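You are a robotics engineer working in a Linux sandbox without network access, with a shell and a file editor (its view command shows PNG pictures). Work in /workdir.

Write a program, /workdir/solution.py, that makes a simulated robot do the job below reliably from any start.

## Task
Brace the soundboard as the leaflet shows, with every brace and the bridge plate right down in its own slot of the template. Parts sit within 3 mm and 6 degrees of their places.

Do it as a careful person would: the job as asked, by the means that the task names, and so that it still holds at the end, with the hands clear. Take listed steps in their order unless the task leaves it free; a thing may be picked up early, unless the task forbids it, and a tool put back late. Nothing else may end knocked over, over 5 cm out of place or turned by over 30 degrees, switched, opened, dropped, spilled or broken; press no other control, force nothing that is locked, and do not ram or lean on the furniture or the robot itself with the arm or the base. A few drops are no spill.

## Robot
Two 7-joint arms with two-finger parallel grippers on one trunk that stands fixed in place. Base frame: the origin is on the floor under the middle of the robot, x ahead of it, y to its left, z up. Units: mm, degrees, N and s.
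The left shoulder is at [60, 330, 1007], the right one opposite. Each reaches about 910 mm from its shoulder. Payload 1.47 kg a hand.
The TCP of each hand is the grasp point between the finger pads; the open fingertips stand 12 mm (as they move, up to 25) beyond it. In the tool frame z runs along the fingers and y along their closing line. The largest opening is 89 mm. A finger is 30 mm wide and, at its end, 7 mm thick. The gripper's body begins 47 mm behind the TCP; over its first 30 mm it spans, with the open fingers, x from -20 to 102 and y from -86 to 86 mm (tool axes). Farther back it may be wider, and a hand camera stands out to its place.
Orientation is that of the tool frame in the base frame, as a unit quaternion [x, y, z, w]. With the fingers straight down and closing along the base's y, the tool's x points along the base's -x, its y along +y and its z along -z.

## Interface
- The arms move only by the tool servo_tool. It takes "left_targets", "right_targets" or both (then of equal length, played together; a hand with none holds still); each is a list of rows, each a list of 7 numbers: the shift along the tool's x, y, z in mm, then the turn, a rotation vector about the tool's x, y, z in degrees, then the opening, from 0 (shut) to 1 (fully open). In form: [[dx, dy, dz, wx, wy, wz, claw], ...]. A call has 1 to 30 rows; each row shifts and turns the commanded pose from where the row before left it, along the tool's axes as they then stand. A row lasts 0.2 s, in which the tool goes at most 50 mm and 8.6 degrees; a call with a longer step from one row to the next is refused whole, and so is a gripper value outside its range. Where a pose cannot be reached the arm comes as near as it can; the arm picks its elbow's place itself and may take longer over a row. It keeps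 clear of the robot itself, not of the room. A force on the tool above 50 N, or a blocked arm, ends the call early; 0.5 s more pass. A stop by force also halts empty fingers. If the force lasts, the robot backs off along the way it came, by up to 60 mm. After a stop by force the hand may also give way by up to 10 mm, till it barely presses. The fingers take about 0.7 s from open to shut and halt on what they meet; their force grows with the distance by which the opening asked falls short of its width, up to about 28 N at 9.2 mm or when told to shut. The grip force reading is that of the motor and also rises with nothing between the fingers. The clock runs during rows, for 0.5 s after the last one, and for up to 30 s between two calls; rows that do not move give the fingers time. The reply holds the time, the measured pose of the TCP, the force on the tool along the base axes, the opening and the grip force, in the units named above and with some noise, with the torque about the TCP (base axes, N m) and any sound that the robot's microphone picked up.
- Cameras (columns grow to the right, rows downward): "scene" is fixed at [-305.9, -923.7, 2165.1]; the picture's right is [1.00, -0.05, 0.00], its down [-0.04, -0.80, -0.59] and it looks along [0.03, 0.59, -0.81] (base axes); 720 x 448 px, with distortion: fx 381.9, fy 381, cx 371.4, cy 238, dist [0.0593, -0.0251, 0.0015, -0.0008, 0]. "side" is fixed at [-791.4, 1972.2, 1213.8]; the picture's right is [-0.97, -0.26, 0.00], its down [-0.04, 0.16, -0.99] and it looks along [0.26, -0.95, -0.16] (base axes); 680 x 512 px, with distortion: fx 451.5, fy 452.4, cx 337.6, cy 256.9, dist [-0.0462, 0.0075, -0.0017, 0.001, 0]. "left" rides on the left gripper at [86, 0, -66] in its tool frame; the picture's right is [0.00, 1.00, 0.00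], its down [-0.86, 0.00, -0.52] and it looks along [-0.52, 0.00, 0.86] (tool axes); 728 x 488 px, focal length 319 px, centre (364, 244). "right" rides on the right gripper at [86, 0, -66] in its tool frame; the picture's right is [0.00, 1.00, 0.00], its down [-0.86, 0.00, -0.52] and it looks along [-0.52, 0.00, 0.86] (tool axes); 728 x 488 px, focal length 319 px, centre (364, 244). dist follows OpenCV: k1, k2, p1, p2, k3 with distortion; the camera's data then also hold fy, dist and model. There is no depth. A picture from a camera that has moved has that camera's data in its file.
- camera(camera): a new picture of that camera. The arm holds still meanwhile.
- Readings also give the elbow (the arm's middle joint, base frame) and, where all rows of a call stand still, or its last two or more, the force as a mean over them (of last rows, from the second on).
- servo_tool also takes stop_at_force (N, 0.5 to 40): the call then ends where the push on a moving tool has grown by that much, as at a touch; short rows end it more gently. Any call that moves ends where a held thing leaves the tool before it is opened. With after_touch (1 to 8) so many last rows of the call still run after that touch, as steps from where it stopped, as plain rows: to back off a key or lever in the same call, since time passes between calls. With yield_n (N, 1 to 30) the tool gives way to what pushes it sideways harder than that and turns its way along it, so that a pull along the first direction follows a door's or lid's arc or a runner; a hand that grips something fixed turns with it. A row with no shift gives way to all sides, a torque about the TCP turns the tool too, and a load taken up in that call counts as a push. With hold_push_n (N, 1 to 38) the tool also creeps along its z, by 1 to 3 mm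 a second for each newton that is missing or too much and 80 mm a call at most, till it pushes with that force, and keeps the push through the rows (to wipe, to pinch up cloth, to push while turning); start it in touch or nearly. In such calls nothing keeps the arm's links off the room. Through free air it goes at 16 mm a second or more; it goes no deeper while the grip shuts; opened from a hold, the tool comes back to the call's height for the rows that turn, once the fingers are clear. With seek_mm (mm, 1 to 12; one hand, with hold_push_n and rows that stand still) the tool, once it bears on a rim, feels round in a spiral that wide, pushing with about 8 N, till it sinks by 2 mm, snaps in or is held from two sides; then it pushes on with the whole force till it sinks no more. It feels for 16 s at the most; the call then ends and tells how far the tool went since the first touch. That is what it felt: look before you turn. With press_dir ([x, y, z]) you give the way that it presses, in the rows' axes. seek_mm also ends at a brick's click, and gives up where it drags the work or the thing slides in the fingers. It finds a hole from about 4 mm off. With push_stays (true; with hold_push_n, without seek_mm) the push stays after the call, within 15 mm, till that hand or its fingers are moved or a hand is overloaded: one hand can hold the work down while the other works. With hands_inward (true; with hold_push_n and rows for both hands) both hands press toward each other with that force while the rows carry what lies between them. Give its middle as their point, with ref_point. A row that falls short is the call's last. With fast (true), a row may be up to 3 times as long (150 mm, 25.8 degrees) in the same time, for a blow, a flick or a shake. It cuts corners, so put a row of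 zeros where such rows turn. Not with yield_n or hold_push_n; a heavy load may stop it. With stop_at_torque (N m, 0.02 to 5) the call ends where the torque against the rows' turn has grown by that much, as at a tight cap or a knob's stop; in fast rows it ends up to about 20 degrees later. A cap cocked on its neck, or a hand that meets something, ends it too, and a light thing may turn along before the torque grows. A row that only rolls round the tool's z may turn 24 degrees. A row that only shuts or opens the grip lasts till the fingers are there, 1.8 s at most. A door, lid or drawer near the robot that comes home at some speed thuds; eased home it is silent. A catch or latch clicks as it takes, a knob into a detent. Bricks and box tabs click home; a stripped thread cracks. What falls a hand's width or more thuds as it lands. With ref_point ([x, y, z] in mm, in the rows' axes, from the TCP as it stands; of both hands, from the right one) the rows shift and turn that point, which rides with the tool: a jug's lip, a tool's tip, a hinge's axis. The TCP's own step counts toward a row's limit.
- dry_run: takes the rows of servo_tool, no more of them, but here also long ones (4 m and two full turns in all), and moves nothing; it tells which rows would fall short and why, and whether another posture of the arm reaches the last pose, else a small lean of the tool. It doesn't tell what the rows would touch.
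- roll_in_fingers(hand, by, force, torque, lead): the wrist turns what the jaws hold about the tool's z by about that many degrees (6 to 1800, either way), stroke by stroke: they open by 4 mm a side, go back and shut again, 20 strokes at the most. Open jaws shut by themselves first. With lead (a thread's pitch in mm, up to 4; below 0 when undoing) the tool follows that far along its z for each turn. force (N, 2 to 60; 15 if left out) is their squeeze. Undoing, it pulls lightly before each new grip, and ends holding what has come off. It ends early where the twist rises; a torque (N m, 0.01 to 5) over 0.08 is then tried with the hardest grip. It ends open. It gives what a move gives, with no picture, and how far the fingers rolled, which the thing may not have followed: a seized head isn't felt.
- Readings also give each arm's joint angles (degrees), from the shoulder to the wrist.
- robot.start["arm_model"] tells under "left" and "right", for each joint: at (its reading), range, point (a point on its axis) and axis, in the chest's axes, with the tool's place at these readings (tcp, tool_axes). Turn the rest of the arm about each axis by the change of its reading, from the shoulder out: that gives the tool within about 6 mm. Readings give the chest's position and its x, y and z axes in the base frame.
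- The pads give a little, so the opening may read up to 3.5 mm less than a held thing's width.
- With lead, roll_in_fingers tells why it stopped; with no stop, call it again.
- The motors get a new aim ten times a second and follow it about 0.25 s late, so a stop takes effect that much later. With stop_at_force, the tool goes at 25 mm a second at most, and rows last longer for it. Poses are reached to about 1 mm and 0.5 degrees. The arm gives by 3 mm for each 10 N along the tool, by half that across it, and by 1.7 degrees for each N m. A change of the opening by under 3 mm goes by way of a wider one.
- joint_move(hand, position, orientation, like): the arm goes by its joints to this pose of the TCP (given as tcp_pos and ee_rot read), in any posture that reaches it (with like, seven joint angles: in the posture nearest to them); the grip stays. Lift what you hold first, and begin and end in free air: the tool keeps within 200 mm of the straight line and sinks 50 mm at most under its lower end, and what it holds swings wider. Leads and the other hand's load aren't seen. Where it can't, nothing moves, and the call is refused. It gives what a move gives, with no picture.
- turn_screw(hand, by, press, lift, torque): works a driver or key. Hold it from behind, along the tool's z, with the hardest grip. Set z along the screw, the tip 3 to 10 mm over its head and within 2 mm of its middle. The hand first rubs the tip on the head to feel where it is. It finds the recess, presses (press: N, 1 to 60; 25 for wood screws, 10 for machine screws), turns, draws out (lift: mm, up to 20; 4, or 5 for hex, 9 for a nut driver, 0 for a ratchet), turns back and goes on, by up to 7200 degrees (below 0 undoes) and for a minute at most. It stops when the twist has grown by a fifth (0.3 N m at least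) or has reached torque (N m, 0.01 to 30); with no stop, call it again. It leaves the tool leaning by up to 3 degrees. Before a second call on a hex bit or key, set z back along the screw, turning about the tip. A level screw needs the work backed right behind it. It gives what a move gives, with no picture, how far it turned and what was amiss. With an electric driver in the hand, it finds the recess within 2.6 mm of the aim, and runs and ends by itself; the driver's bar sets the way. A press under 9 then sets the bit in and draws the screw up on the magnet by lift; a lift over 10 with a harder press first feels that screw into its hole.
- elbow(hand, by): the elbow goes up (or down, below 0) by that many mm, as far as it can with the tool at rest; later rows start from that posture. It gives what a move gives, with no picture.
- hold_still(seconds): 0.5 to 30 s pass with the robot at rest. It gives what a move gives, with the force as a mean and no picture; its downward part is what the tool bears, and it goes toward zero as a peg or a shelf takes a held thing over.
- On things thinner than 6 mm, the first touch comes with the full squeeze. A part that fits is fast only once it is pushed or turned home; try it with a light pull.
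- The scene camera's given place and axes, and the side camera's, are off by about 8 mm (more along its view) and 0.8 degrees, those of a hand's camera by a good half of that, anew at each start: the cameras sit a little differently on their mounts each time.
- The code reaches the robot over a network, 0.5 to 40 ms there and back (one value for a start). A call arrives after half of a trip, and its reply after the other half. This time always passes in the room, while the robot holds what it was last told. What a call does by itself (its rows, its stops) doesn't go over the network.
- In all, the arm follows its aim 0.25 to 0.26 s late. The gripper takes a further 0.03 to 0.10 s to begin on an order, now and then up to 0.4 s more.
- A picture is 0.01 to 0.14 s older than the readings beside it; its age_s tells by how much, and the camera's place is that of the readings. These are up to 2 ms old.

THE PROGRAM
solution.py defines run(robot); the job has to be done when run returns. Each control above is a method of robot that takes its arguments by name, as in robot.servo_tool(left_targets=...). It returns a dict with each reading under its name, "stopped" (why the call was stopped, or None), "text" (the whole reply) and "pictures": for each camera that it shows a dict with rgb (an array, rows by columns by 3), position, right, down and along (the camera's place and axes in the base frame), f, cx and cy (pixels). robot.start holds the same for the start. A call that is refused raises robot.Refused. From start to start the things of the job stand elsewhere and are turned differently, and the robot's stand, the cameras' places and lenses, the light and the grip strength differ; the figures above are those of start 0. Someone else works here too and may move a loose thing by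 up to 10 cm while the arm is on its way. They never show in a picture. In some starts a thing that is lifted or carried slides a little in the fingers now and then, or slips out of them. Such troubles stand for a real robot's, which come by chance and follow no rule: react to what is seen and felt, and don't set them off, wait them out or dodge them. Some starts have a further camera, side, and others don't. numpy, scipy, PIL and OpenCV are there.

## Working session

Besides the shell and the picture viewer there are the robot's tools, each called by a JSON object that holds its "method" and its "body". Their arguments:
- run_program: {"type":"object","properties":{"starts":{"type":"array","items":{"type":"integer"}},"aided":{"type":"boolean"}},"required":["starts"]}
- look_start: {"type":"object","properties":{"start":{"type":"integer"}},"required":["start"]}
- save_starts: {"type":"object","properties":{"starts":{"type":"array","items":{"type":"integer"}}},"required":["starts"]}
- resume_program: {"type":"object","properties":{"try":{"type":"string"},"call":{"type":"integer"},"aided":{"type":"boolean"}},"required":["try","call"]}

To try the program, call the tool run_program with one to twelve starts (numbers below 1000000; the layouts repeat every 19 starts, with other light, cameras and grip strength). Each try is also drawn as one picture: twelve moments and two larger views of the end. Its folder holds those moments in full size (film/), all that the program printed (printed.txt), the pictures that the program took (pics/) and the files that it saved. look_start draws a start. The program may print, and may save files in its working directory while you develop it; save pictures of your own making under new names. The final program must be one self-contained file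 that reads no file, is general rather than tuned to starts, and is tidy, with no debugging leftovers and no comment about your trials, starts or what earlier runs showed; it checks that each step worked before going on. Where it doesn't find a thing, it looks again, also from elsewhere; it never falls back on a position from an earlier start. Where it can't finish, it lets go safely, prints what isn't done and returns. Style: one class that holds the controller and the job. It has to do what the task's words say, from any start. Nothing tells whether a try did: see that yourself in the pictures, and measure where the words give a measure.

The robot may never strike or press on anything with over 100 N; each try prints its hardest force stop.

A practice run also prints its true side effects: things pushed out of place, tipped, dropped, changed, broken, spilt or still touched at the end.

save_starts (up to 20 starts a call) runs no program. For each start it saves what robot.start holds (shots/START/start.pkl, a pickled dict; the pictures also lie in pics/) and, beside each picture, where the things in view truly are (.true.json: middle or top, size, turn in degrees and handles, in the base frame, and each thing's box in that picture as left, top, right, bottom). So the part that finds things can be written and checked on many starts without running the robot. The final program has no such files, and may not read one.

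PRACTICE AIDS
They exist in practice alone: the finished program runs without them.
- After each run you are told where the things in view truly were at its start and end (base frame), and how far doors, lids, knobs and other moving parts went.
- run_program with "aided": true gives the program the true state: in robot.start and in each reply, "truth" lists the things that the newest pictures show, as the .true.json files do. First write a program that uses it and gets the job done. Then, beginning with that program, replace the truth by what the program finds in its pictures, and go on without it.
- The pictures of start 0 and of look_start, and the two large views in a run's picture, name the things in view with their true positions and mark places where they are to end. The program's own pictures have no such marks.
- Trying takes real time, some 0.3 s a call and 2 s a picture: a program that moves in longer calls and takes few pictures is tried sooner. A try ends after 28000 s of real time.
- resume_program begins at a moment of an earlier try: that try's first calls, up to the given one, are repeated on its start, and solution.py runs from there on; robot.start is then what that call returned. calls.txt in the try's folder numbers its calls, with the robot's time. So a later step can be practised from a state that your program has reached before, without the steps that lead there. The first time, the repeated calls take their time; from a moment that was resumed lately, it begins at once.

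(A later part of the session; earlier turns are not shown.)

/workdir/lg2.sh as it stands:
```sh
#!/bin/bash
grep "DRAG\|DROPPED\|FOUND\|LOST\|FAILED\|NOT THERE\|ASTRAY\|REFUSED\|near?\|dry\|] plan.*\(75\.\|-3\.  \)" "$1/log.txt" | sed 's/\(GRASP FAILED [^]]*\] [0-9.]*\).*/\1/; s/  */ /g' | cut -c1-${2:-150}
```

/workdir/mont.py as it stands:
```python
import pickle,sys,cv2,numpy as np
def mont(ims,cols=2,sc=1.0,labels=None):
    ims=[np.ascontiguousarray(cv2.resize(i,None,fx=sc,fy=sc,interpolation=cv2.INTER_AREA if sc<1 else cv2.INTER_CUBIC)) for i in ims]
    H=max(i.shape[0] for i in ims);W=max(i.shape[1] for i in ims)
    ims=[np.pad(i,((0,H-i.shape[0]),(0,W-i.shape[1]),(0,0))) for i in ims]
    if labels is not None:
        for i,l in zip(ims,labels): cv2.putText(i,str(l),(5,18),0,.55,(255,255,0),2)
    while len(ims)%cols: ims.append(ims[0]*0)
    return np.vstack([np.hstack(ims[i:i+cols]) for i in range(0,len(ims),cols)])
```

```bash
cd /workdir; for s in 1015 1014; do echo "== $s"; ./lg2.sh runs/021_start$s 170; done
```

```text
== 1015
[88] DROPPED TIPPED
[100] DROPPED bridging brace roll 0 [ 34.68 -221.6 49.98 -24.31 -0.01 -0.02]
[100] LOST [ 34.68 -221.6 49.98]
[112] FOUND bridging brace [ 30.18 -246.2 2.58 -16.17 5.49 105.21] centre [ 27.73 -253.88 0.4 ] [103, 106, 109, 112]
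[112] plan bridging brace right cost 14.01 from [ 30.06 -245.86 0.4 -16.17 5.49 90. ] to [-49.81 130.8 75. 155. 0. 45. ] grip [20.19 22.93 8.35 6. 0. 90. ]
[112] plan bridging brace left cost 16.84 from [-49.81 130.8 75. 155. 0. 45. ] to [ 26.15 26.15 0. -135. 0. 0. ] grip [-33. -0. 30.92 180. 0. 180. ]
[120] GRASP FAILED [ 0.83 0.78 -1.09 0.04 -0.04 0.09] 26.70
[121] DRAG STAND UP [ 30.18 -246.2 2.58 -16.17 5.49 105.21]
[138] FOUND bridging brace [ 27.23 -264.41 -15.58 -0.5 -0.09 92.46] centre [ 27.15 -272.75 -15.94] [129, 132, 135, 138]
[138] plan bridging brace right cost 7.86 from [ 27.23 -264.4 -15.94 -0.5 -0.09 90. ] to [-49.81 130.8 75. 155. 0. 45. ] grip [21. 21.5 8.35 0. 0. 90. ]
[138] plan bridging brace left cost 12.40 from [-49.81 130.8 75. 155. 0. 45. ] to [ 26.15 26.15 0. -135. 0. 0. ] grip [-21. -0. 30.92 180. 0. 180. ]
[145] GRASP FAILED [ 0.27 -0.22 -8.68 0.21 0.03 0.14] 26.50
[159] FOUND bridging brace [ 26.96 -264.67 -16.28 -0.59 -0. 91.45] centre [ 26.87 -273.02 -16.49] [149, 152, 155, 159]
[178] near? [13.09 -1.04 15.56 0. 0.04 -0.05] 0.42 150
[192] FOUND notched brace [-25.79 26.61 9.49 -45.07 0.01 -90.03] centre [-19.88 32.5 9.49] [183, 186, 189, 192]
[192] plan notched brace right cost 2.72 from [-25.79 26.61 9.49 -45.07 0.01 -90. ] to [-49.81 130.8 75. -25. 0. -45. ] grip [ 21. -21.5 8.35 0. 0. -90. ]
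[192] plan notched brace left cost 98.72 from [-49.81 130.8 75. -25. 0. -45. ] to [-26.15 26.15 0. -45. 0. 0. ] grip [-21. 0. 30.92 0. 0. 180. ]
[223] plan bridging brace right cost 15.06 from [ 26.96 -264.67 -16.49 -0.59 -0. 90. ] to [-49.81 130.8 75. 155. 0. 45. ] grip [45. 21.5 8.35 0. 0. 90. ]
[223] plan bridging brace left cost 12.40 from [-49.81 130.8 75. 155. 0. 45. ] to [ 26.15 26.15 0. -135. 0. 0. ] grip [-21. -0. 30.92 180. 0. 180. ]
[231] GRASP FAILED [ 0.7 -0.13 -9.36 0.32 0.11 -0.15] 26.90
[245] FOUND bridging brace [ 27.13 -264.8 -16.76 -0.53 0.01 90.68] centre [ 27.06 -273.15 -16.86] [235, 238, 241, 245]
[245] plan bridging brace right cost 7.86 from [ 27.13 -264.8 -16.86 -0.53 0.01 90. ] to [-49.81 130.8 75. 155. 0. 45. ] grip [-21. 21.5 8.35 0. 0. 90. ]
[245] plan bridging brace left cost 23.75 from [-49.81 130.8 75. 155. 0. 45. ] to [ 26.15 26.15 0. -135. 0. 0. ] grip [ 69. -0. 30.92 180. 0. 180. ]
[245] DRAG bridging brace right bearable 15.00 touch 0.00 slide 12.00 [ 27.13 -264.8 -16.86 -0.53 0.01 90. ] to [ 107.13 -264.8 -16.86 -0.53 0.01 90. ]
[262] FOUND bridging brace [ 102.64 -265.41 -16.42 -0.5 -0.03 91.14] centre [ 102.57 -273.76 -16.58] [253, 256, 259, 262]
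[262] plan bridging brace right cost 7.86 from [ 102.64 -265.41 -16.58 -0.5 -0.03 90. ] to [-49.81 130.8 75. 155. 0. 45. ] grip [21. 21.5 8.35 0. 0. 90. ]
[262] plan bridging brace left cost 12.40 from [-49.81 130.8 75. 155. 0. 45. ] to [ 26.15 26.15 0. -135. 0. 0. ] grip [-21. -0. 30.92 180. 0. 180. ]
[269] GRASP FAILED [ 0.33 -0.59 -9.34 0.44 0.2 -0.25] 26.40
[282] FOUND bridging brace [ 103.17 -265.36 -15.94 -0.45 -0.01 89.69] centre [ 103.1 -273.71 -15.9 ] [273, 276, 279, 282]
[294] plan bridging brace right cost 15.05 from [ 103.16 -265.36 -15.9 -0.45 -0.01 90. ] to [-49.81 130.8 75. 155. 0. 45. ] grip [45. 21.5 8.35 0. 0. 90. ]
[294] plan bridging brace left cost 12.40 from [-49.81 130.8 75. 155. 0. 45. ] to [ 26.15 26.15 0. -135. 0. 0. ] grip [-21. -0. 30.92 180. 0. 180. ]
[301] GRASP FAILED [-0.12 -0.13 -8.86 0.32 -0.01 -0.22] 26.70
[314] FOUND bridging brace [ 102.89 -265.1 -16.24 -0.54 0.06 91.03] centre [ 102.82 -273.45 -16.39] [305, 308, 311, 314]
[314] plan bridging brace right cost 7.86 from [ 102.89 -265.1 -16.39 -0.54 0.06 90. ] to [-49.81 130.8 75. 155. 0. 45. ] grip [-21. 21.5 8.35 0. 0. 90. ]
[314] plan bridging brace left cost 23.75 from [-49.81 130.8 75. 155. 0. 45. ] to [ 26.15 26.15 0. -135. 0. 0. ] grip [ 69. -0. 30.92 180. 0. 180. ]
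[314] DRAG bridging brace right bearable 15.00 touch 0.00 slide 3.00 [ 102.89 -265.1 -16.39 -0.54 0.06 90. ] to [ 82.89 -265.1 -16.39 -0.54 0.06 90. ]
[331] FOUND bridging brace [ 84.43 -265.81 -16.28 -0.55 -0.04 88.34] centre [ 84.35 -274.15 -16.04] [322, 325, 328, 331]
[331] plan bridging brace right cost 7.86 from [ 84.43 -265.8 -16.04 -0.55 -0.04 90. ] to [-49.81 130.8 75. 155. 0. 45. ] grip [21. 21.5 8.35 0. 0. 90. ]
[331] plan bridging brace left cost 12.40 from [-49.81 130.8 75. 155. 0. 45. ] to [ 26.15 26.15 0. -135. 0. 0. ] grip [-21. -0. 30.92 180. 0. 180. ]
[338] GRASP FAILED [ 0.59 0.24 -9. 0.09 -0.03 -0.05] 26.30
[351] FOUND bridging brace [ 84.53 -265.67 -15.77 -0.52 0.06 91.64] centre [ 84.46 -274.02 -16. ] [342, 345, 348, 351]
[364] plan bridging brace right cost 15.06 from [ 84.53 -265.67 -16. -0.52 0.06 90. ] to [-49.81 130.8 75. 155. 0. 45. ] grip [45. 21.5 8.35 0. 0. 90. ]
[364] plan bridging brace left cost 12.40 from [-49.81 130.8 75. 155. 0. 45. ] to [ 26.15 26.15 0. -135. 0. 0. ] grip [-21. -0. 30.92 180. 0. 180. ]
[371] GRASP FAILED [ 0.08 -0.06 -8.83 0.32 -0.16 -0.05] 26.90
[384] FOUND bridging brace [ 84.32 -265.7 -15.64 -0.54 0.02 90.28] centre [ 84.25 -274.05 -15.68] [375, 378, 381, 384]
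[384] plan bridging brace right cost 7.86 from [ 84.32 -265.7 -15.68 -0.54 0.02 90. ] to [-49.81 130.8 75. 155. 0. 45. ] grip [-21. 21.5 8.35 0. 0. 90. ]
[384] plan bridging brace left cost 23.75 from [-49.81 130.8 75. 155. 0. 45. ] to [ 26.15 26.15 0. -135. 0. 0. ] grip [ 69. -0. 30.92 180. 0. 180. ]
[384] DRAG bridging brace right bearable 15.00 touch 0.00 slide 3.00 [ 84.32 -265.7 -15.68 -0.54 0.02 90. ] to [ 64.32 -265.7 -15.68 -0.54 0.02 90. ]
[401] FOUND bridging brace [ 64.54 -265.94 -15.75 -0.58 0.04 90.75] centre [ 64.45 -274.28 -15.86] [392, 395, 398, 401]
[401] plan bridging brace right cost 7.86 from [ 64.54 -265.93 -15.86 -0.58 0.04 90. ] to [-49.81 130.8 75. 155. 0. 45. ] grip [21. 21.5 8.35 0. 0. 90. ]
[401] plan bridging brace left cost 12.40 from [-49.81 130.8 75. 155. 0. 45. ] to [ 26.15 26.15 0. -135. 0. 0. ] grip [-21. -0. 30.92 180. 0. 180. ]
[408] GRASP FAILED [ 0.3 0.28 -8.84 0.21 0.27 -0.29] 26.90
[421] FOUND bridging brace [ 64.47 -266.05 -16.04 -0.57 -0.05 89.6 ] centre [ 64.38 -274.4 -15.98] [412, 415, 418, 421]
== 1014
[74] DROPPED notched brace roll 0 [-23.12 151.1 51.97 -26.13 -0.03 -0.14]
[74] LOST [-23.12 151.1 51.97]
[86] FOUND notched brace [-22.25 144.21 4.49 -26.52 -0.04 -1.57] centre [-22.16 144.42 12.84] [77, 80, 83, 86]
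[108] near? [-0.41 0.21 1.29 -0. -0.39 -0.11] 0.97 360
[133] DROPPED TIPPED
[167] near? [ 0.76 0.46 4.97 0. -1.71 0.03] 1.00 369
[203] near? [ 1.36 0.24 5.04 0. -1.88 -0.02] 0.99 369
[232] near? [-0.33 0.89 4.01 -0. -1.83 0.22] 0.99 368
[250] near? [2.88 1.83 3.85 0. 0.15 0.03] 0.44 160
[262] FOUND notched brace [-29.82 22.06 3.95 -45.05 -0.03 -67.63] centre [-24.35 27.52 7.13] [253, 256, 259, 262]
[273] DROPPED bridging brace roll 0 [ -24.94 178.45 50.92 -170.94 -0.56 -0.08]
[273] LOST [-24.94 178.45 50.92]
[285] FOUND bridging brace [ -29.5 180.01 4.52 -171.87 -0.03 1.1 ] centre [-29.52 180.16 12.87] [276, 279, 282, 285]
[285] plan notched brace right cost 3.48 from [-30.26 21.62 7.13 -45.05 -0.03 -90. ] to [-100.16 -70.17 75. -25. 0. -45. ] grip [-21. -21.5 8.35 180. 0. 90. ]
[285] plan notched brace left cost 98.72 from [-100.16 -70.17 75. -25. 0. -45. ] to [-26.15 26.15 0. -45. 0. 0. ] grip [ 21. 0. 30.92 0. 0. 180. ]
[294] GRASP FAILED [-0.75 -0.04 -1.24 -0.14 0.11 -0.11] 26.30
[295] DRAG STAND UP [-29.82 22.06 3.95 -45.05 -0.03 -67.63]
[314] FOUND notched brace [-29.79 22.88 3.7 -45.02 0.07 -62.62] centre [-24.54 28.12 7.54] [304, 307, 310, 314]
[314] plan notched brace right cost 3.65 from [-30.45 22.22 7.54 -45.02 0.07 -90. ] to [-100.16 -70.17 75. -25. 0. -45. ] grip [-21. -21.5 8.35 0. 0. -90. ]
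[314] plan notched brace left cost 98.72 from [-100.16 -70.17 75. -25. 0. -45. ] to [-26.15 26.15 0. -45. 0. 0. ] grip [ 21. 0. 30.92 0. 0. 180. ]
[323] GRASP FAILED [-0.48 0.14 -0.67 0.16 -0.26 0.02] 26.00
[324] DRAG STAND UP [-29.79 22.88 3.7 -45.02 0.07 -62.62]
[343] FOUND notched brace [-25.02 27.44 8.62 -45.51 0.1 -89.1 ] centre [-19.07 33.29 8.75] [334, 337, 340, 343]
[355] plan notched brace left cost 3.61 from [-25.02 27.44 8.75 -45.51 0.1 -90. ] to [-100.16 -70.17 75. -155. 0. -45. ] grip [-21. -21.5 8.35 0. 0. -90. ]
[355] plan notched brace right cost 101.75 from [-100.16 -70.17 75. -155. 0. -45. ] to [-26.15 26.15 0. -45. 0. 0. ] grip [ 21. -0. 30.92 180. 0. 180. ]
[417] near? [ 0.06 1.04 6.68 -0. -1. -0.13] 0.98 364
[451] DROPPED bridge plate roll 0 [ -9.72 -91.23 53. -1.93 0.13 0.26]
[451] LOST [ -9.72 -91.23 53. ]
[463] FOUND bridge plate [ -9.07 -91.22 2.46 12.62 2.74 17.99] centre [ -8.9 -91.66 3.88] [454, 457, 460, 463]
[463] NO DRAG 51.00 109.81
[472] GRASP FAILED [ 5.4 4.64 -7.61 -0.56 0.28 0.41] 49.80
[473] ASTRAY [ 4.01 5.73 -3.83 -0.7 0.28 0.52] [] [29.1, 34.0, -4.7, 100.9, 30.3, 35.2, -7.8]
[485] FOUND bridge plate [-11.75 -88.98 2.55 12.94 2.89 18.15] centre [-11.57 -89.42 3.97] [476, 479, 482, 485]
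[485] NO DRAG 87.00 102.00
[494] GRASP FAILED [ 0.71 -0.46 -3.6 -0.34 0.24 -0.25] 50.20
[509] FOUND bridge plate [-19.3 -54.31 12.16 24.07 -0. 53. ] centre [-18.81 -55.4 13.07] [500, 503, 506, 509]
[522] plan bridge plate left cost 2.76 from [-19.3 -54.31 12.16 24.07 -0. 53. ] to [-100.16 -70.17 75. 0. 0. 45. ] grip [-21. 0.99 1.5 0. 0. 90. ]
[522] plan bridge plate right cost 36.84 from [-100.16 -70.17 75. 0. 0. 45. ] to [ 0. 63. 0. 0. 0. 0.] grip [ 54.06 0. 21.69 0. -30. 180. ]
[538] GRASP FAILED [ 0.81 0.07 -0.25 0.1 0.1 0.36] 58.20
[550] plan bridge plate left cost 2.53 from [-19.28 -54.38 12.22 24.08 0. 53. ] to [-100.16 -70.17 75. 25. 0. 45. ] grip [-21. 0.99 1.5 0. 0. 90. ]
[550] plan bridge plate right cost 37.09 from [-100.16 -70.17 75. 25. 0. 45. ] to [ 0. 63. 0. 0. 0. 0.] grip [ 54.06 0. 21.69 0. -30. 180. ]
[554] NOT THERE
[566] FOUND bridge plate [-17.05 -61.32 8.12 37.92 -5.2 29.19] centre [-16.69 -61.97 9.43] [557, 560, 563, 566]
[566] DRAG bridge plate left bearable 141.00 touch 0.00 slide 101.00 [-17.05 -61.32 8.12 37.92 -5.2 29.19] to [-17.05 -81.32 8.12 37.92 -5.2 29.19]
[584] FOUND bridge plate [-17.39 -61.34 9.31 38.18 -5.22 29.82] centre [-17.02 -62. 10.61] [575, 578, 581, 584]
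[597] plan bridge plate right cost 6.49 from [-17.39 -61.34 9.31 38.18 -5.22 29.82] to [-175. -100. -3. 90. 0. 0.] grip [ 0.7 0. 21.23 0. 6. 180. ]
[607] GRASP FAILED [ 0.3 -1.71 -3.71 0.17 -0.16 -0.1 ] 50.50
[622] FOUND bridge plate [-24.91 -55.78 7.61 46.33 -3.73 31.25] centre [-24.4 -56.38 8.89] [612, 615, 618, 622]
[622] NO DRAG 93.00 104.00
[632] GRASP FAILED [ 5.38 -8.04 -10.98 0.07 0.07 -0.58] 49.90
[646] FOUND bridge plate [-24.33 -59.02 7.15 48.47 -3.52 28.46] centre [-23.85 -59.56 8.46] [637, 640, 643, 646]
[646] DRAG bridge plate left bearable 132.18 touch 0.00 slide 104.75 [-24.33 -59.02 7.15 48.47 -3.52 28.46] to [ -1.83 -97.99 7.15 48.47 -3.52 28.46]
[664] FOUND bridge plate [-24.68 -58.96 7.27 49.08 -3.62 29.17] centre [-24.18 -59.5 8.57] [655, 658, 661, 664]
[677] NO DRAG 51.00 101.00
[687] GRASP FAILED [ 5.02 -2.35 -7.38 0.02 0.21 -0.64] 49.70
[702] FOUND bridge plate [-26.93 -60.44 7.22 51.37 -2.86 29.75] centre [-26.39 -60.95 8.52] [692, 695, 698, 702]
[702] DRAG bridge plate left bearable 99.54 touch 0.00 slide 99.00 [-26.93 -60.44 7.22 51.37 -2.86 29.75] to [-16.93 -77.76 7.22 51.37 -2.86 29.75]
[720] FOUND bridge plate [-27.09 -59.94 7.25 51.12 -2.47 29.47] centre [-26.55 -60.45 8.55] [711, 714, 717, 720]
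[720] NO DRAG 51.00 101.00
[729] GRASP FAILED [ 5.16 -1.16 -10.33 -0.4 0.4 -0.18] 49.60
[730] ASTRAY [ 4.16 -2.87 -8.89 -0.4 0.4 -0.18] [] [26.2, 43.1, -6.5, 83.2, 42.5, 62.7, -50.5]
[744] FOUND bridge plate [-23.55 -63.98 5.83 54.25 -2.79 26.68] centre [-23.04 -64.43 7.17] [735, 738, 741, 744]
```

```bash
cd /workdir && ./lg2.sh runs/021_start1016 170; grep -n "^\[14[0-9]\]" runs/021_start1015/log.txt | cut -c1-260 | grep -v guess | grep -v match
```

```text
[75] DROPPED notched brace roll 0 [ 0.96 288.84 51.19 1.44 -0. -0.07]
[75] LOST [ 0.96 288.84 51.19]
[87] FOUND notched brace [ 1.38 283.9 -21.49 1.1 0.06 0.41] centre [ 1.39 283.84 -13.15] [78, 81, 84, 87]
[87] DRAG notched brace left bearable 74.75 touch 0.00 slide 3.00 [ 1.38 283.84 -21.5 1.1 0.06 0. ] to [ 18.7 293.84 -21.5 1.1 0.06 0. ]
[104] FOUND notched brace [ 19.05 292.54 -20.82 1.11 0.15 -0.02] centre [ 19.07 292.55 -12.47] [95, 98, 101, 104]
[129] DROPPED TIPPED
[141] DROPPED bridging brace roll 0 [ -1.81 -232.97 49.4 -0.4 -0.11 0.12]
[141] LOST [ -1.81 -232.97 49.4 ]
[153] FOUND bridging brace [ 0.63 -278.49 -4.22 -1.2 0. 179.25] centre [ 0.63 -278.6 -12.57] [144, 147, 150, 153]
[153] plan bridging brace right cost 7.86 from [ 0.63 -278.6 -4.22 -1.2 0. 180. ] to [-149.88 -19.65 75. 155. 0. 135. ] grip [ 21. -0. -14.22 0. 0. 0. ]
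[153] plan bridging brace left cost 6.55 from [-149.88 -19.65 75. 155. 0. 135. ] to [-40. 206.65 9.1 180. 0. 90. ] grip [ -21. 21.5 8.35 -180. 0. -90. ]
[178] plan bridging brace left cost 15.19 from [-40. 206.65 9.1 180. 0. 90. ] to [-149.88 -19.65 75. 0. 0. 45. ] grip [ 33. 21.5 8.35 -180. 0. -90. ]
[178] plan bridging brace right cost 18.36 from [-149.88 -19.65 75. 0. 0. 45. ] to [ 26.15 26.15 0. -135. 0. 0. ] grip [-18.73 -0. 34.34 180. -18. 180. ]
[220] near? [ 0.75 1.04 11.18 0. -3.77 0.12] 1.00 367
[239] near? [ 0. 0.26 12.05 0. -2.68 0.69] 0.33 122
[251] FOUND notched brace [-26.51 25.69 9.26 -45.21 0.08 90.55] centre [-32.43 19.8 9.18] [242, 245, 248, 251]
[262] DROPPED bridging brace roll -35 [ 22.3 46.68 66.55 -153.85 0.32 33.44]
[262] LOST [22.3 46.68 66.55]
[274] FOUND bridging brace [ 33.14 45.25 11.7 -154.06 -2.71 2.4 ] centre [33.34 45.73 20.03] [265, 268, 271, 274]
[274] plan notched brace right cost 5.06 from [-26.51 25.69 9.18 -45.21 0.08 90. ] to [-149.88 -19.65 75. -155. 0. 45. ] grip [ -33. 21.5 8.35 -180. 0. -90. ]
[274] plan notched brace left cost 99.62 from [-149.88 -19.65 75. -155. 0. 45. ] to [-26.15 26.15 0. -45. 0. 0. ] grip [ 21. 0. 30.92 0. 0. 180. ]
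[279] NOT THERE
[293] FOUND notched brace [-22.65 29.31 2.92 -45.01 0.09 56.71] centre [-27.58 24.37 7.5 ] [283, 287, 290, 293]
[293] plan notched brace right cost 8.64 from [-21.68 30.27 7.5 -45.01 0.09 90. ] to [-149.88 -19.65 75. -155. 0. 45. ] grip [ -57. 21.5 8.35 -180. 0. -90. ]
[293] plan notched brace left cost 99.62 from [-149.88 -19.65 75. -155. 0. 45. ] to [-26.15 26.15 0. -45. 0. 0. ] grip [ 21. 0. 30.92 0. 0. 180. ]
[296] dry right hand would fall short: row 6, 7 (row 6: the arm is stretched; short by 4.0 mm and 8.0 degrees; another posture of the arm reaches the last pose)
[300] dry right hand would fall short: row 7, 8 (row 7: the arm is stretched; short by 7.0 mm and 11.0 degrees; another posture of the arm reaches the last pose)
[300] DRAG STAND UP [-22.65 29.31 2.92 -45.01 0.09 56.71]
[319] FOUND notched brace [-23.38 29.38 6.19 -44.69 0.07 71.37] centre [-28.94 23.75 8.85] [309, 312, 315, 319]
[331] plan notched brace left cost 4.16 from [-23.07 29.69 8.85 -44.69 0.07 90. ] to [-149.88 -19.65 75. -25. 0. 45. ] grip [-33. 21.5 8.35 0. 0. 90. ]
[331] plan notched brace right cost 106.87 from [-149.88 -19.65 75. -25. 0. 45. ] to [-26.15 26.15 0. -45. 0. 0. ] grip [ 19.44 0. 33.49 0. -12. 180. ]
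[335] NOT THERE
[335] DRAG STAND UP [-23.38 29.38 6.19 -44.69 0.07 71.37]
[352] FOUND notched brace [-26.54 25.27 8.46 -42.58 0.09 88.62] centre [-32.18 19.12 8.66] [343, 346, 349, 352]
[352] plan notched brace right cost 9.40 from [-26.53 25.27 8.66 -42.58 0.09 90. ] to [-149.88 -19.65 75. -155. 0. 45. ] grip [ -69. 21.5 8.35 -180. 0. -90. ]
[352] plan notched brace left cost 99.62 from [-149.88 -19.65 75. -155. 0. 45. ] to [-26.15 26.15 0. -45. 0. 0. ] grip [ 21. 0. 30.92 0. 0. 180. ]
[369] ASTRAY [ 9.4 0.3 2.3 0. 0.46 -0.92] [] [-23.4, 8.2, -10.0, 99.3, 1.8, 72.1, -34.7]
[391] ASTRAY [ 2.21 0.33 -6.92 -0.59 1.28 -0.3 ] [] [172.0, -66.1, -118.8, 69.3, -55.3, 71.4, 5.3]
[405] near? [16.34 0.59 12.77 0. -3.12 -0.18] 0.67 234
[417] FOUND notched brace [-19.42 21.89 16.84 -44.31 -5.34 -1.75] centre [-19.8 22.61 25.15] [408, 411, 414, 417]
[417] NO DRAG 48.27 None
[451] near? [ 1.56 1.16 15.94 0. -5.34 0.12] 0.95 352
[496] near? [ 5.13 0.07 16.67 0. -5.38 0.11] 0.96 347
[529] near? [ 4.27 1.45 16.33 0. -5.3 0.29] 0.96 349
[562] near? [ 4.19 0.51 16.64 0. -5.34 -0.14] 0.95 347
207:[142] fresh 142 [-0.09  0.    0.34 -0.    0.   -0.  ] 0.99 179
208:[143] move right [  47.8  -272.98   28.76   -0.64   -0.   -179.79] err [-0.25 -0.12  0.82  0.21 -0.09  0.14] F [0.9, -0.2, 0.1] w 26.50 q7 -20.80 t 259.90 
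209:[144] move right [  48.   -273.09   14.26   -0.64   -0.12 -179.79] err [-0.03 -0.01 -8.68  0.21  0.03  0.14] F [-0.6, -0.5, 1.3] w 26.50 q7 -21.30 t 261.90 stopped in row 8 (right hand): the force on the tool changed
210:[145] move right [  48.3  -272.89   14.26   -0.64   -0.12 -179.79] err [ 0.27 -0.22 -8.68  0.21  0.03  0.14] F [-1.2, 0.4, 0.6] w 26.50 q7 -21.30 t 263.10 stopped in row 3 (right hand): the force on the tool changed
211:[145] GRASP FAILED [ 0.27 -0.22 -8.68  0.21  0.03  0.14] 26.50 about the tool's z of: [220.0, -200.0]
215:[146] move right [  48.01 -272.08   29.66   -0.64   -0.12 -179.79] err [-0.05 -1.02 -0.08  0.21  0.03  0.14] F [0.0, 0.3, -0.1] w 26.50 q7 -20.50 t 264.10 
216:[147] move right [ -67.59 -235.44  243.35   90.22    0.43 -179.92] err [ 1.39 -0.99  0.24  0.08 -0.43 -0.22] F [-0.5, 0.3, 0.0] w 89.00 q7 -92.60 t 267.40 
```

View /workdir/runs/021_start1015/film.png

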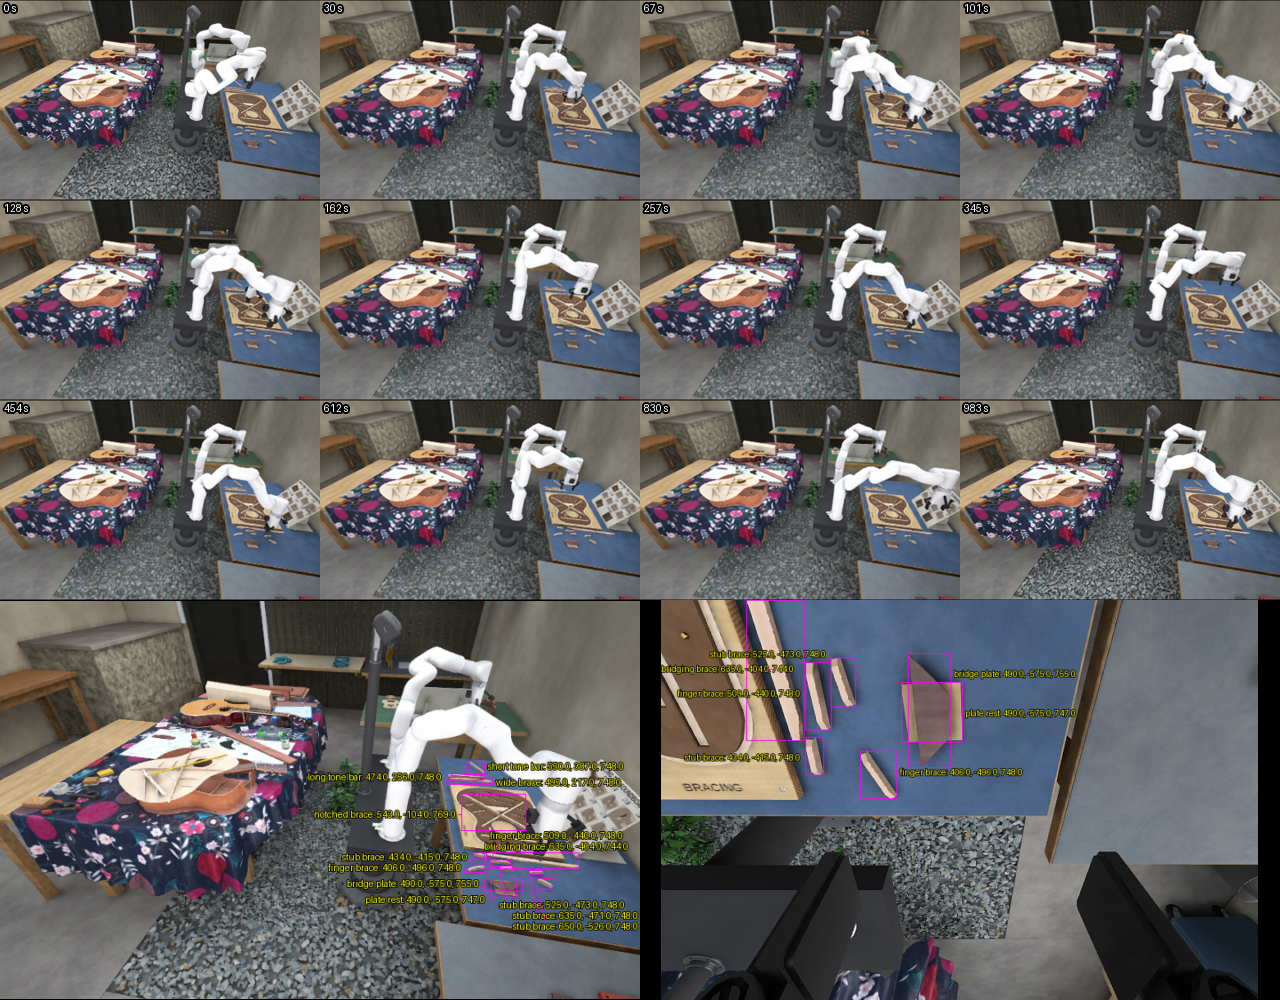

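```bash
cd /workdir && for d in runs/*; do [ -f $d/log.txt ] || continue; python3 - "$d" <<'E'
import sys,re
d=sys.argv[1]; L=open(d+'/log.txt').read().split('\n'); kind=None; out=[]
for i,l in enumerate(L):
    if '=====' in l: kind=l.split('=====')[1].strip()
    if '] LOST' in l and 'DROPPED' not in L[i-1]:
        f=next((x for x in L[i:] if 'FOUND' in x),'')
        out.append((kind,re.sub(' +',' ',l),re.sub(' +',' ',f)[:90]))
print(d, len(L), *out, sep='\n    ' if out else ' ')
E
done
```

```text
runs/009_start1 927
runs/009_start10 651
runs/009_start11 748
runs/009_start6
    758
    ('short tone bar', '[276] LOST [ 13.23 518.28 35.1 ]', '[288] FOUND short tone bar [ 15.09 519.04 -20.79 39.25 0.03 0.19] centre [ 15.11 519.02 -1')
    ('wide brace', '[433] LOST [-50.66 234.17 36.34]', '[473] FOUND wide brace [-69.56 316.66 -20.49 2.47 0.04 0.89] centre [-69.55 316.54 -12.49]')
runs/009_start7 712
runs/009_start9 362
runs/010_start1 716
runs/010_start11 802
runs/010_start12
    1145
    ('notched brace', '[97] LOST [-76.1 74.65 48.63]', '[110] FOUND notched brace [-13.77 79.63 8.03 -68.73 -0.08 93.04] centre [-21.54 76.6 7.59]')
runs/010_start13
    710
    ('short tone bar', '[182] LOST [ 59.92 316.11 36.49]', '[194] FOUND short tone bar [ 69.86 408.63 -19.59 158.27 0.01 0.03] centre [ 69.86 408.64 -')
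runs/010_start14 396
runs/010_start16
    1387
    ('stub brace', '[505] LOST [ -17.11 -243.03 35.39]', '[517] FOUND stub brace [ 37.45 -321.05 -20.73 170.38 -0.13 -0.13] centre [ 37.46 -321.07 -')
runs/010_start17
    1144
    ('stub brace', '[525] LOST [-57.97 -69.99 34.7 ]', '[537] FOUND stub brace [ -38.43 -103.8 5.88 11.31 11.63 -89.91] centre [-39.99 -95.95 5.89')
runs/010_start9 1209
runs/012_start1001 1584
runs/012_start1007 1528
runs/012_start1009 1392
runs/012_start1011 2975
runs/012_start1016 979
runs/012_start1017 650
runs/012_start1019 576
runs/012_start14 1164
runs/013_start1017 1
runs/014_start1016 138
runs/015_start1019 1
runs/016_start1019 88
runs/017_start1011
    782
    ('stub brace', '[435] LOST [ -31.59 -216.24 34.68]', '[447] FOUND stub brace [ -2.47 -303.69 -20.65 32.44 0.15 -0.78] centre [ -2.51 -303.59 -12')
runs/017_start1016 1527
runs/017_start1017
    1507
    ('finger brace', '[685] LOST [ -14.22 -136.48 36. ]', '[697] FOUND finger brace [ -69.78 -237.68 5.11 137.18 -10.76 -102.36] centre [ -75.32 -243')
runs/017_start1019
    1409
    ('finger brace', '[429] LOST [-101.61 -113.41 36.52]', '[441] FOUND finger brace [-117.8 -110.8 8.41 139.68 0.21 89.15] centre [-112.62 -104.7 8.5')
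runs/018_start1017 21
runs/019_start1002 379
runs/019_start1003
    471
    ('wide brace', '[247] LOST [ 0.21 -164.54 35.37]', '[259] FOUND wide brace [ -0.54 -193.9 20.8 1.87 -0.06 -179.8 ] centre [ -0.53 -193.87 12.8')
runs/019_start1004 355
runs/019_start1005 343
runs/020_start1006 2097
runs/020_start1008 657
runs/020_start1010 958
runs/020_start1012 590
runs/021_start1006
    1996
    ('notched brace', '[73] LOST [-26.24 26.19 38.02]', '[86] FOUND notched brace [ -7.24 107.51 3.61 -32.68 0.09 2.11] centre [ -7.39 107.25 11.95')
    ('stub brace', '[765] LOST [ 24.06 -220.53 35.79]', '[777] FOUND stub brace [ 76.36 -277.67 -20.41 25.09 -0. -0.71] centre [ 76.32 -277.58 -12.')
runs/021_start1013 899
runs/021_start1014 1194
runs/021_start1015 819
runs/021_start1016 1012
runs/021_start1018 978
```

```bash
cd /workdir && cat pics.py && grep -n "FOUND bridge plate" runs/021_start1014/log.txt | cut -c1-200 | head -5; python3 pics.py runs/021_start1014 454,457,500,575
```

```text
import sys,pickle,cv2
from mont import *
d=sys.argv[1]; start,calls=pickle.load(open(d+'/rec.pkl','rb'))
ns=[int(a) for a in sys.argv[2].split(',')]
ims=[cv2.imdecode(list(calls[n-1][2]['pictures'].values())[0]['rgb'],1) for n in ns]
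cv2.imwrite('v/a.png',mont(ims,int(sys.argv[3]) if len(sys.argv)>3 else 2,float(sys.argv[4]) if len(sys.argv)>4 else 1.,ns)[...,::-1])
803:[463] FOUND bridge plate [ -9.07 -91.22   2.46  12.62   2.74  17.99] centre [ -8.9  -91.66   3.88] [454, 457, 460, 463]
839:[485] FOUND bridge plate [-11.75 -88.98   2.55  12.94   2.89  18.15] centre [-11.57 -89.42   3.97] [476, 479, 482, 485]
876:[509] FOUND bridge plate [-19.3  -54.31  12.16  24.07  -0.    53.  ] centre [-18.81 -55.4   13.07] [500, 503, 506, 509]
942:[566] FOUND bridge plate [-17.05 -61.32   8.12  37.92  -5.2   29.19] centre [-16.69 -61.97   9.43] [557, 560, 563, 566]
969:[584] FOUND bridge plate [-17.39 -61.34   9.31  38.18  -5.22  29.82] centre [-17.02 -62.    10.61] [575, 578, 581, 584]
```

View /workdir/v/a.png

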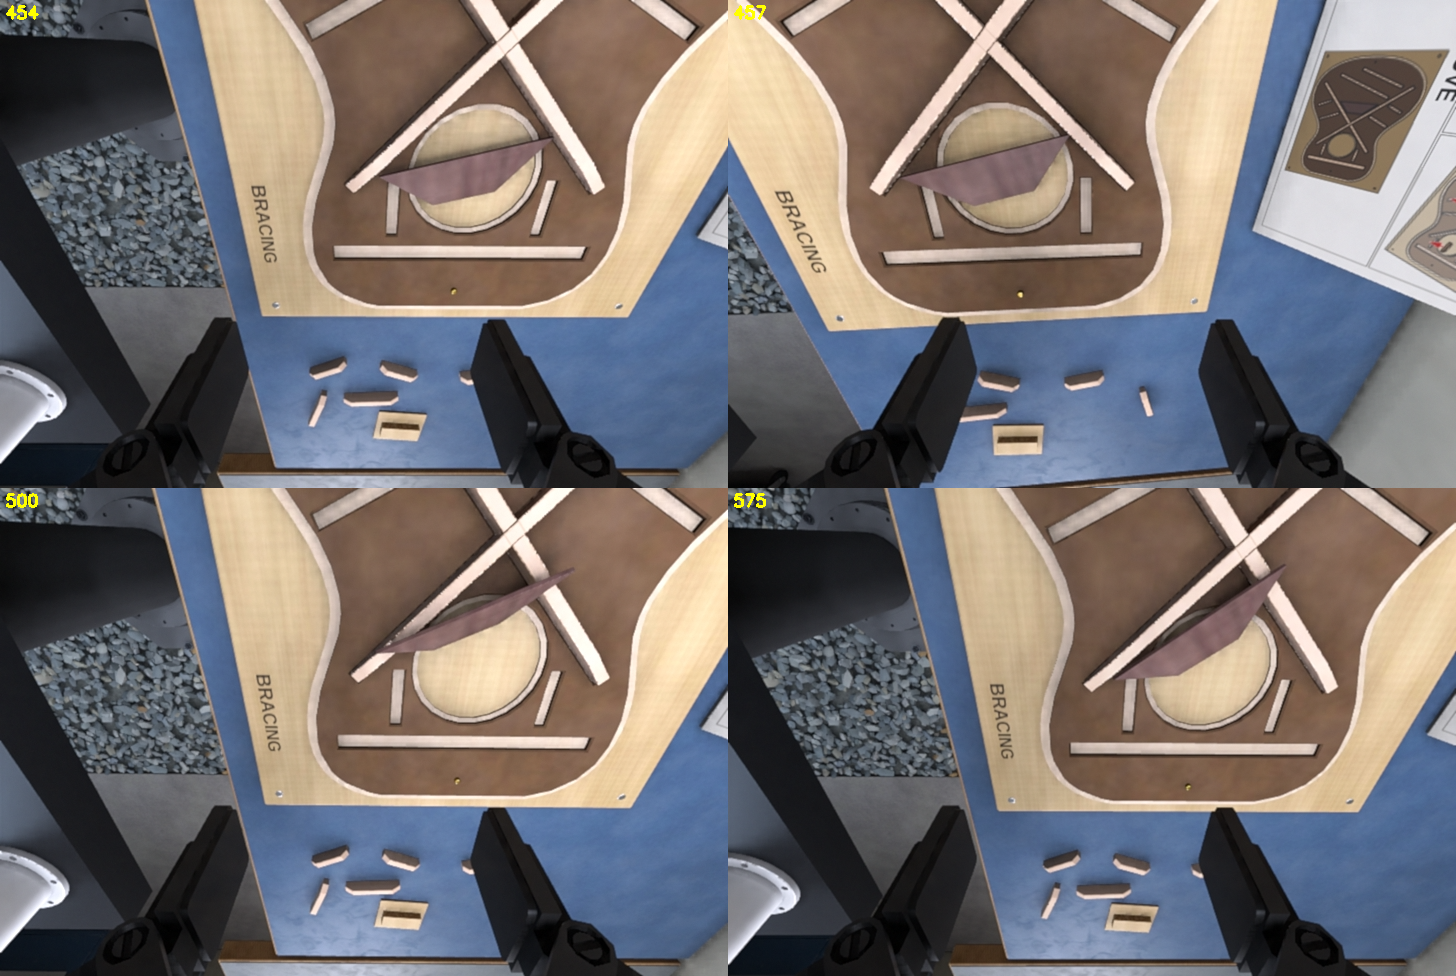

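```bash
cd /workdir && cat plan_test.py; cat ed.py; grep -n "quarter_turns" core.py; grep -h -A1 "DROPPED bridge plate" runs/*/log.txt | grep DROPPED | wc -l
```

```text
import sys,json,pickle,io,contextlib,time,numpy as np
import dev; from dev import *
dev.dbg=lambda *a:None
cross={0:(666,70),1:(616,26),2:(672,-30),3:(622,14),4:(620,-30),5:(682,-76),6:(664,-28),7:(616,76),8:(564,-124),9:(662,26),10:(674,-76),11:(668,-28),12:(674,-132),13:(420,-74),14:(666,-76),15:(678,-86),16:(616,20),17:(616,-128),18:(620,-88)}
class R: pass
def setup(s):
    r=R(); r.start=pickle.load(open(f'shots/{s}/start.pkl','rb')); b=Bracer(r)
    x,y=cross[s]; T=pose((round((x-20)/50)*50+20,round((y-20)/50)*50+20,761)); b.template={h:T for h in HANDS}
    seen={}
    for cam in ('scene','left','right','side'):
        try: th=json.load(open(f'shots/{s}/pics/000_{cam}.true.json'))['things']
        except FileNotFoundError: continue
        for t in th:
            if t['name'] in SIZES: seen[tuple(t['centre'])]=t
    for t in seen.values():
        k=t['name']; c=apply(inv(T),t['centre']); c[2]=REST if k==PLATE else BENCH
        b.list_loose(k,pose(c,t['yaw']+(90 if k==PLATE else 0)))
    return b
if __name__=='__main__':
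  rng=np.random.default_rng(int(sys.argv[3])); shift=float(sys.argv[4])
  for s in range(int(sys.argv[1]),19,int(sys.argv[2])):
    b=setup(s); out=[]; t0=time.time()
    for p in b.loose:
        a=rng.uniform(0,2*np.pi); d=np.array([np.cos(a),np.sin(a),0])*shift
        q=pose(d)@p.pose
        if shift and distance_to_board(apply(q,[(SIZES[p.kind][0]*u,0,10) for u in (-.5,0,.5)])).min()>25: p.pose=q
    for kind,x,y,yaw in SLOTS:
        slot=pose((x,y,0),yaw); w=''
        for _ in range(3):
            jobs=b.choose(kind,slot)
            if jobs is None: w+='NONE'+str([np.round(p.pose[:2,3]+b.template['left'][:2,3]).tolist() for p in b.loose if p.kind==kind]); break
            j=jobs[0]; b.loose=[p for p in b.loose if p is not j.part]; w+=f'{j.hand[0]}{j.cost:.0f}'; a=b.awkwardness(j.part); w+=f'!{a:.0f}'*int(a>30)
            if norm(j.goal[:3,3]-slot[:3,3])<1: break
            b.list_loose(kind,j.goal); w+='>'
        b.placed.append(Record(kind=kind,pose=slot)); out.append(w)
    print(s,b.template['left'][:2,3],' '.join(out),f'{time.time()-t0:.0f}s',flush=True)
import re,sys
class Ed:
    def __init__(s,f='core.py'): s.f=f; s.t=open(f).read()
    def rep(s,a,b):
        assert s.t.count(a)==1,(s.t.count(a),a); s.t=s.t.replace(a,b)
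    def span(s,name):
        m=re.search(r'^( *)(@[^\n]*\n *)?def '+name+r'\(',s.t,re.M); assert m,name
        ind=len(m.group(1)); rest=s.t[m.end():]
        e=re.search(r'\n\n+(?= {0,%d}\S)'%ind,rest); return m.start(),(m.end()+e.start()+1 if e else len(s.t))
    def fn(s,name,new):
        a,b=s.span(name); s.t=s.t[:a]+new.strip('\n')+'\n'+s.t[b:]
    def after(s,name,new):
        a,b=s.span(name); top=not s.t[a:].startswith(' '); s.t=s.t[:b]+('\n\n' if top else '\n')+new.strip('\n')+'\n'+s.t[b:]
    def drop(s,name):
        a,b=s.span(name); s.t=s.t[:a]+s.t[b:].lstrip('\n')
    def save(s): open(s.f,'w').write(s.t)
168:def quarter_turns(at):
176:    return at if kind == PLATE else at @ middle @ pose(roll=90 * quarter_turns(at) - roll_of(at)) @ inv(middle)
938:        length, quarters = SIZES[part.kind][0], quarter_turns(part.pose)
965:        quarters = quarter_turns(part.pose)
992:        jobs = self.transfers(part, quarter_turns(part.pose), [part.pose])
997:        frame, _, tall = underside(part.kind, quarter_turns(part.pose))
1040:        spots = self.relay_spots(job.part.kind, quarter_turns(job.goal))
11
```

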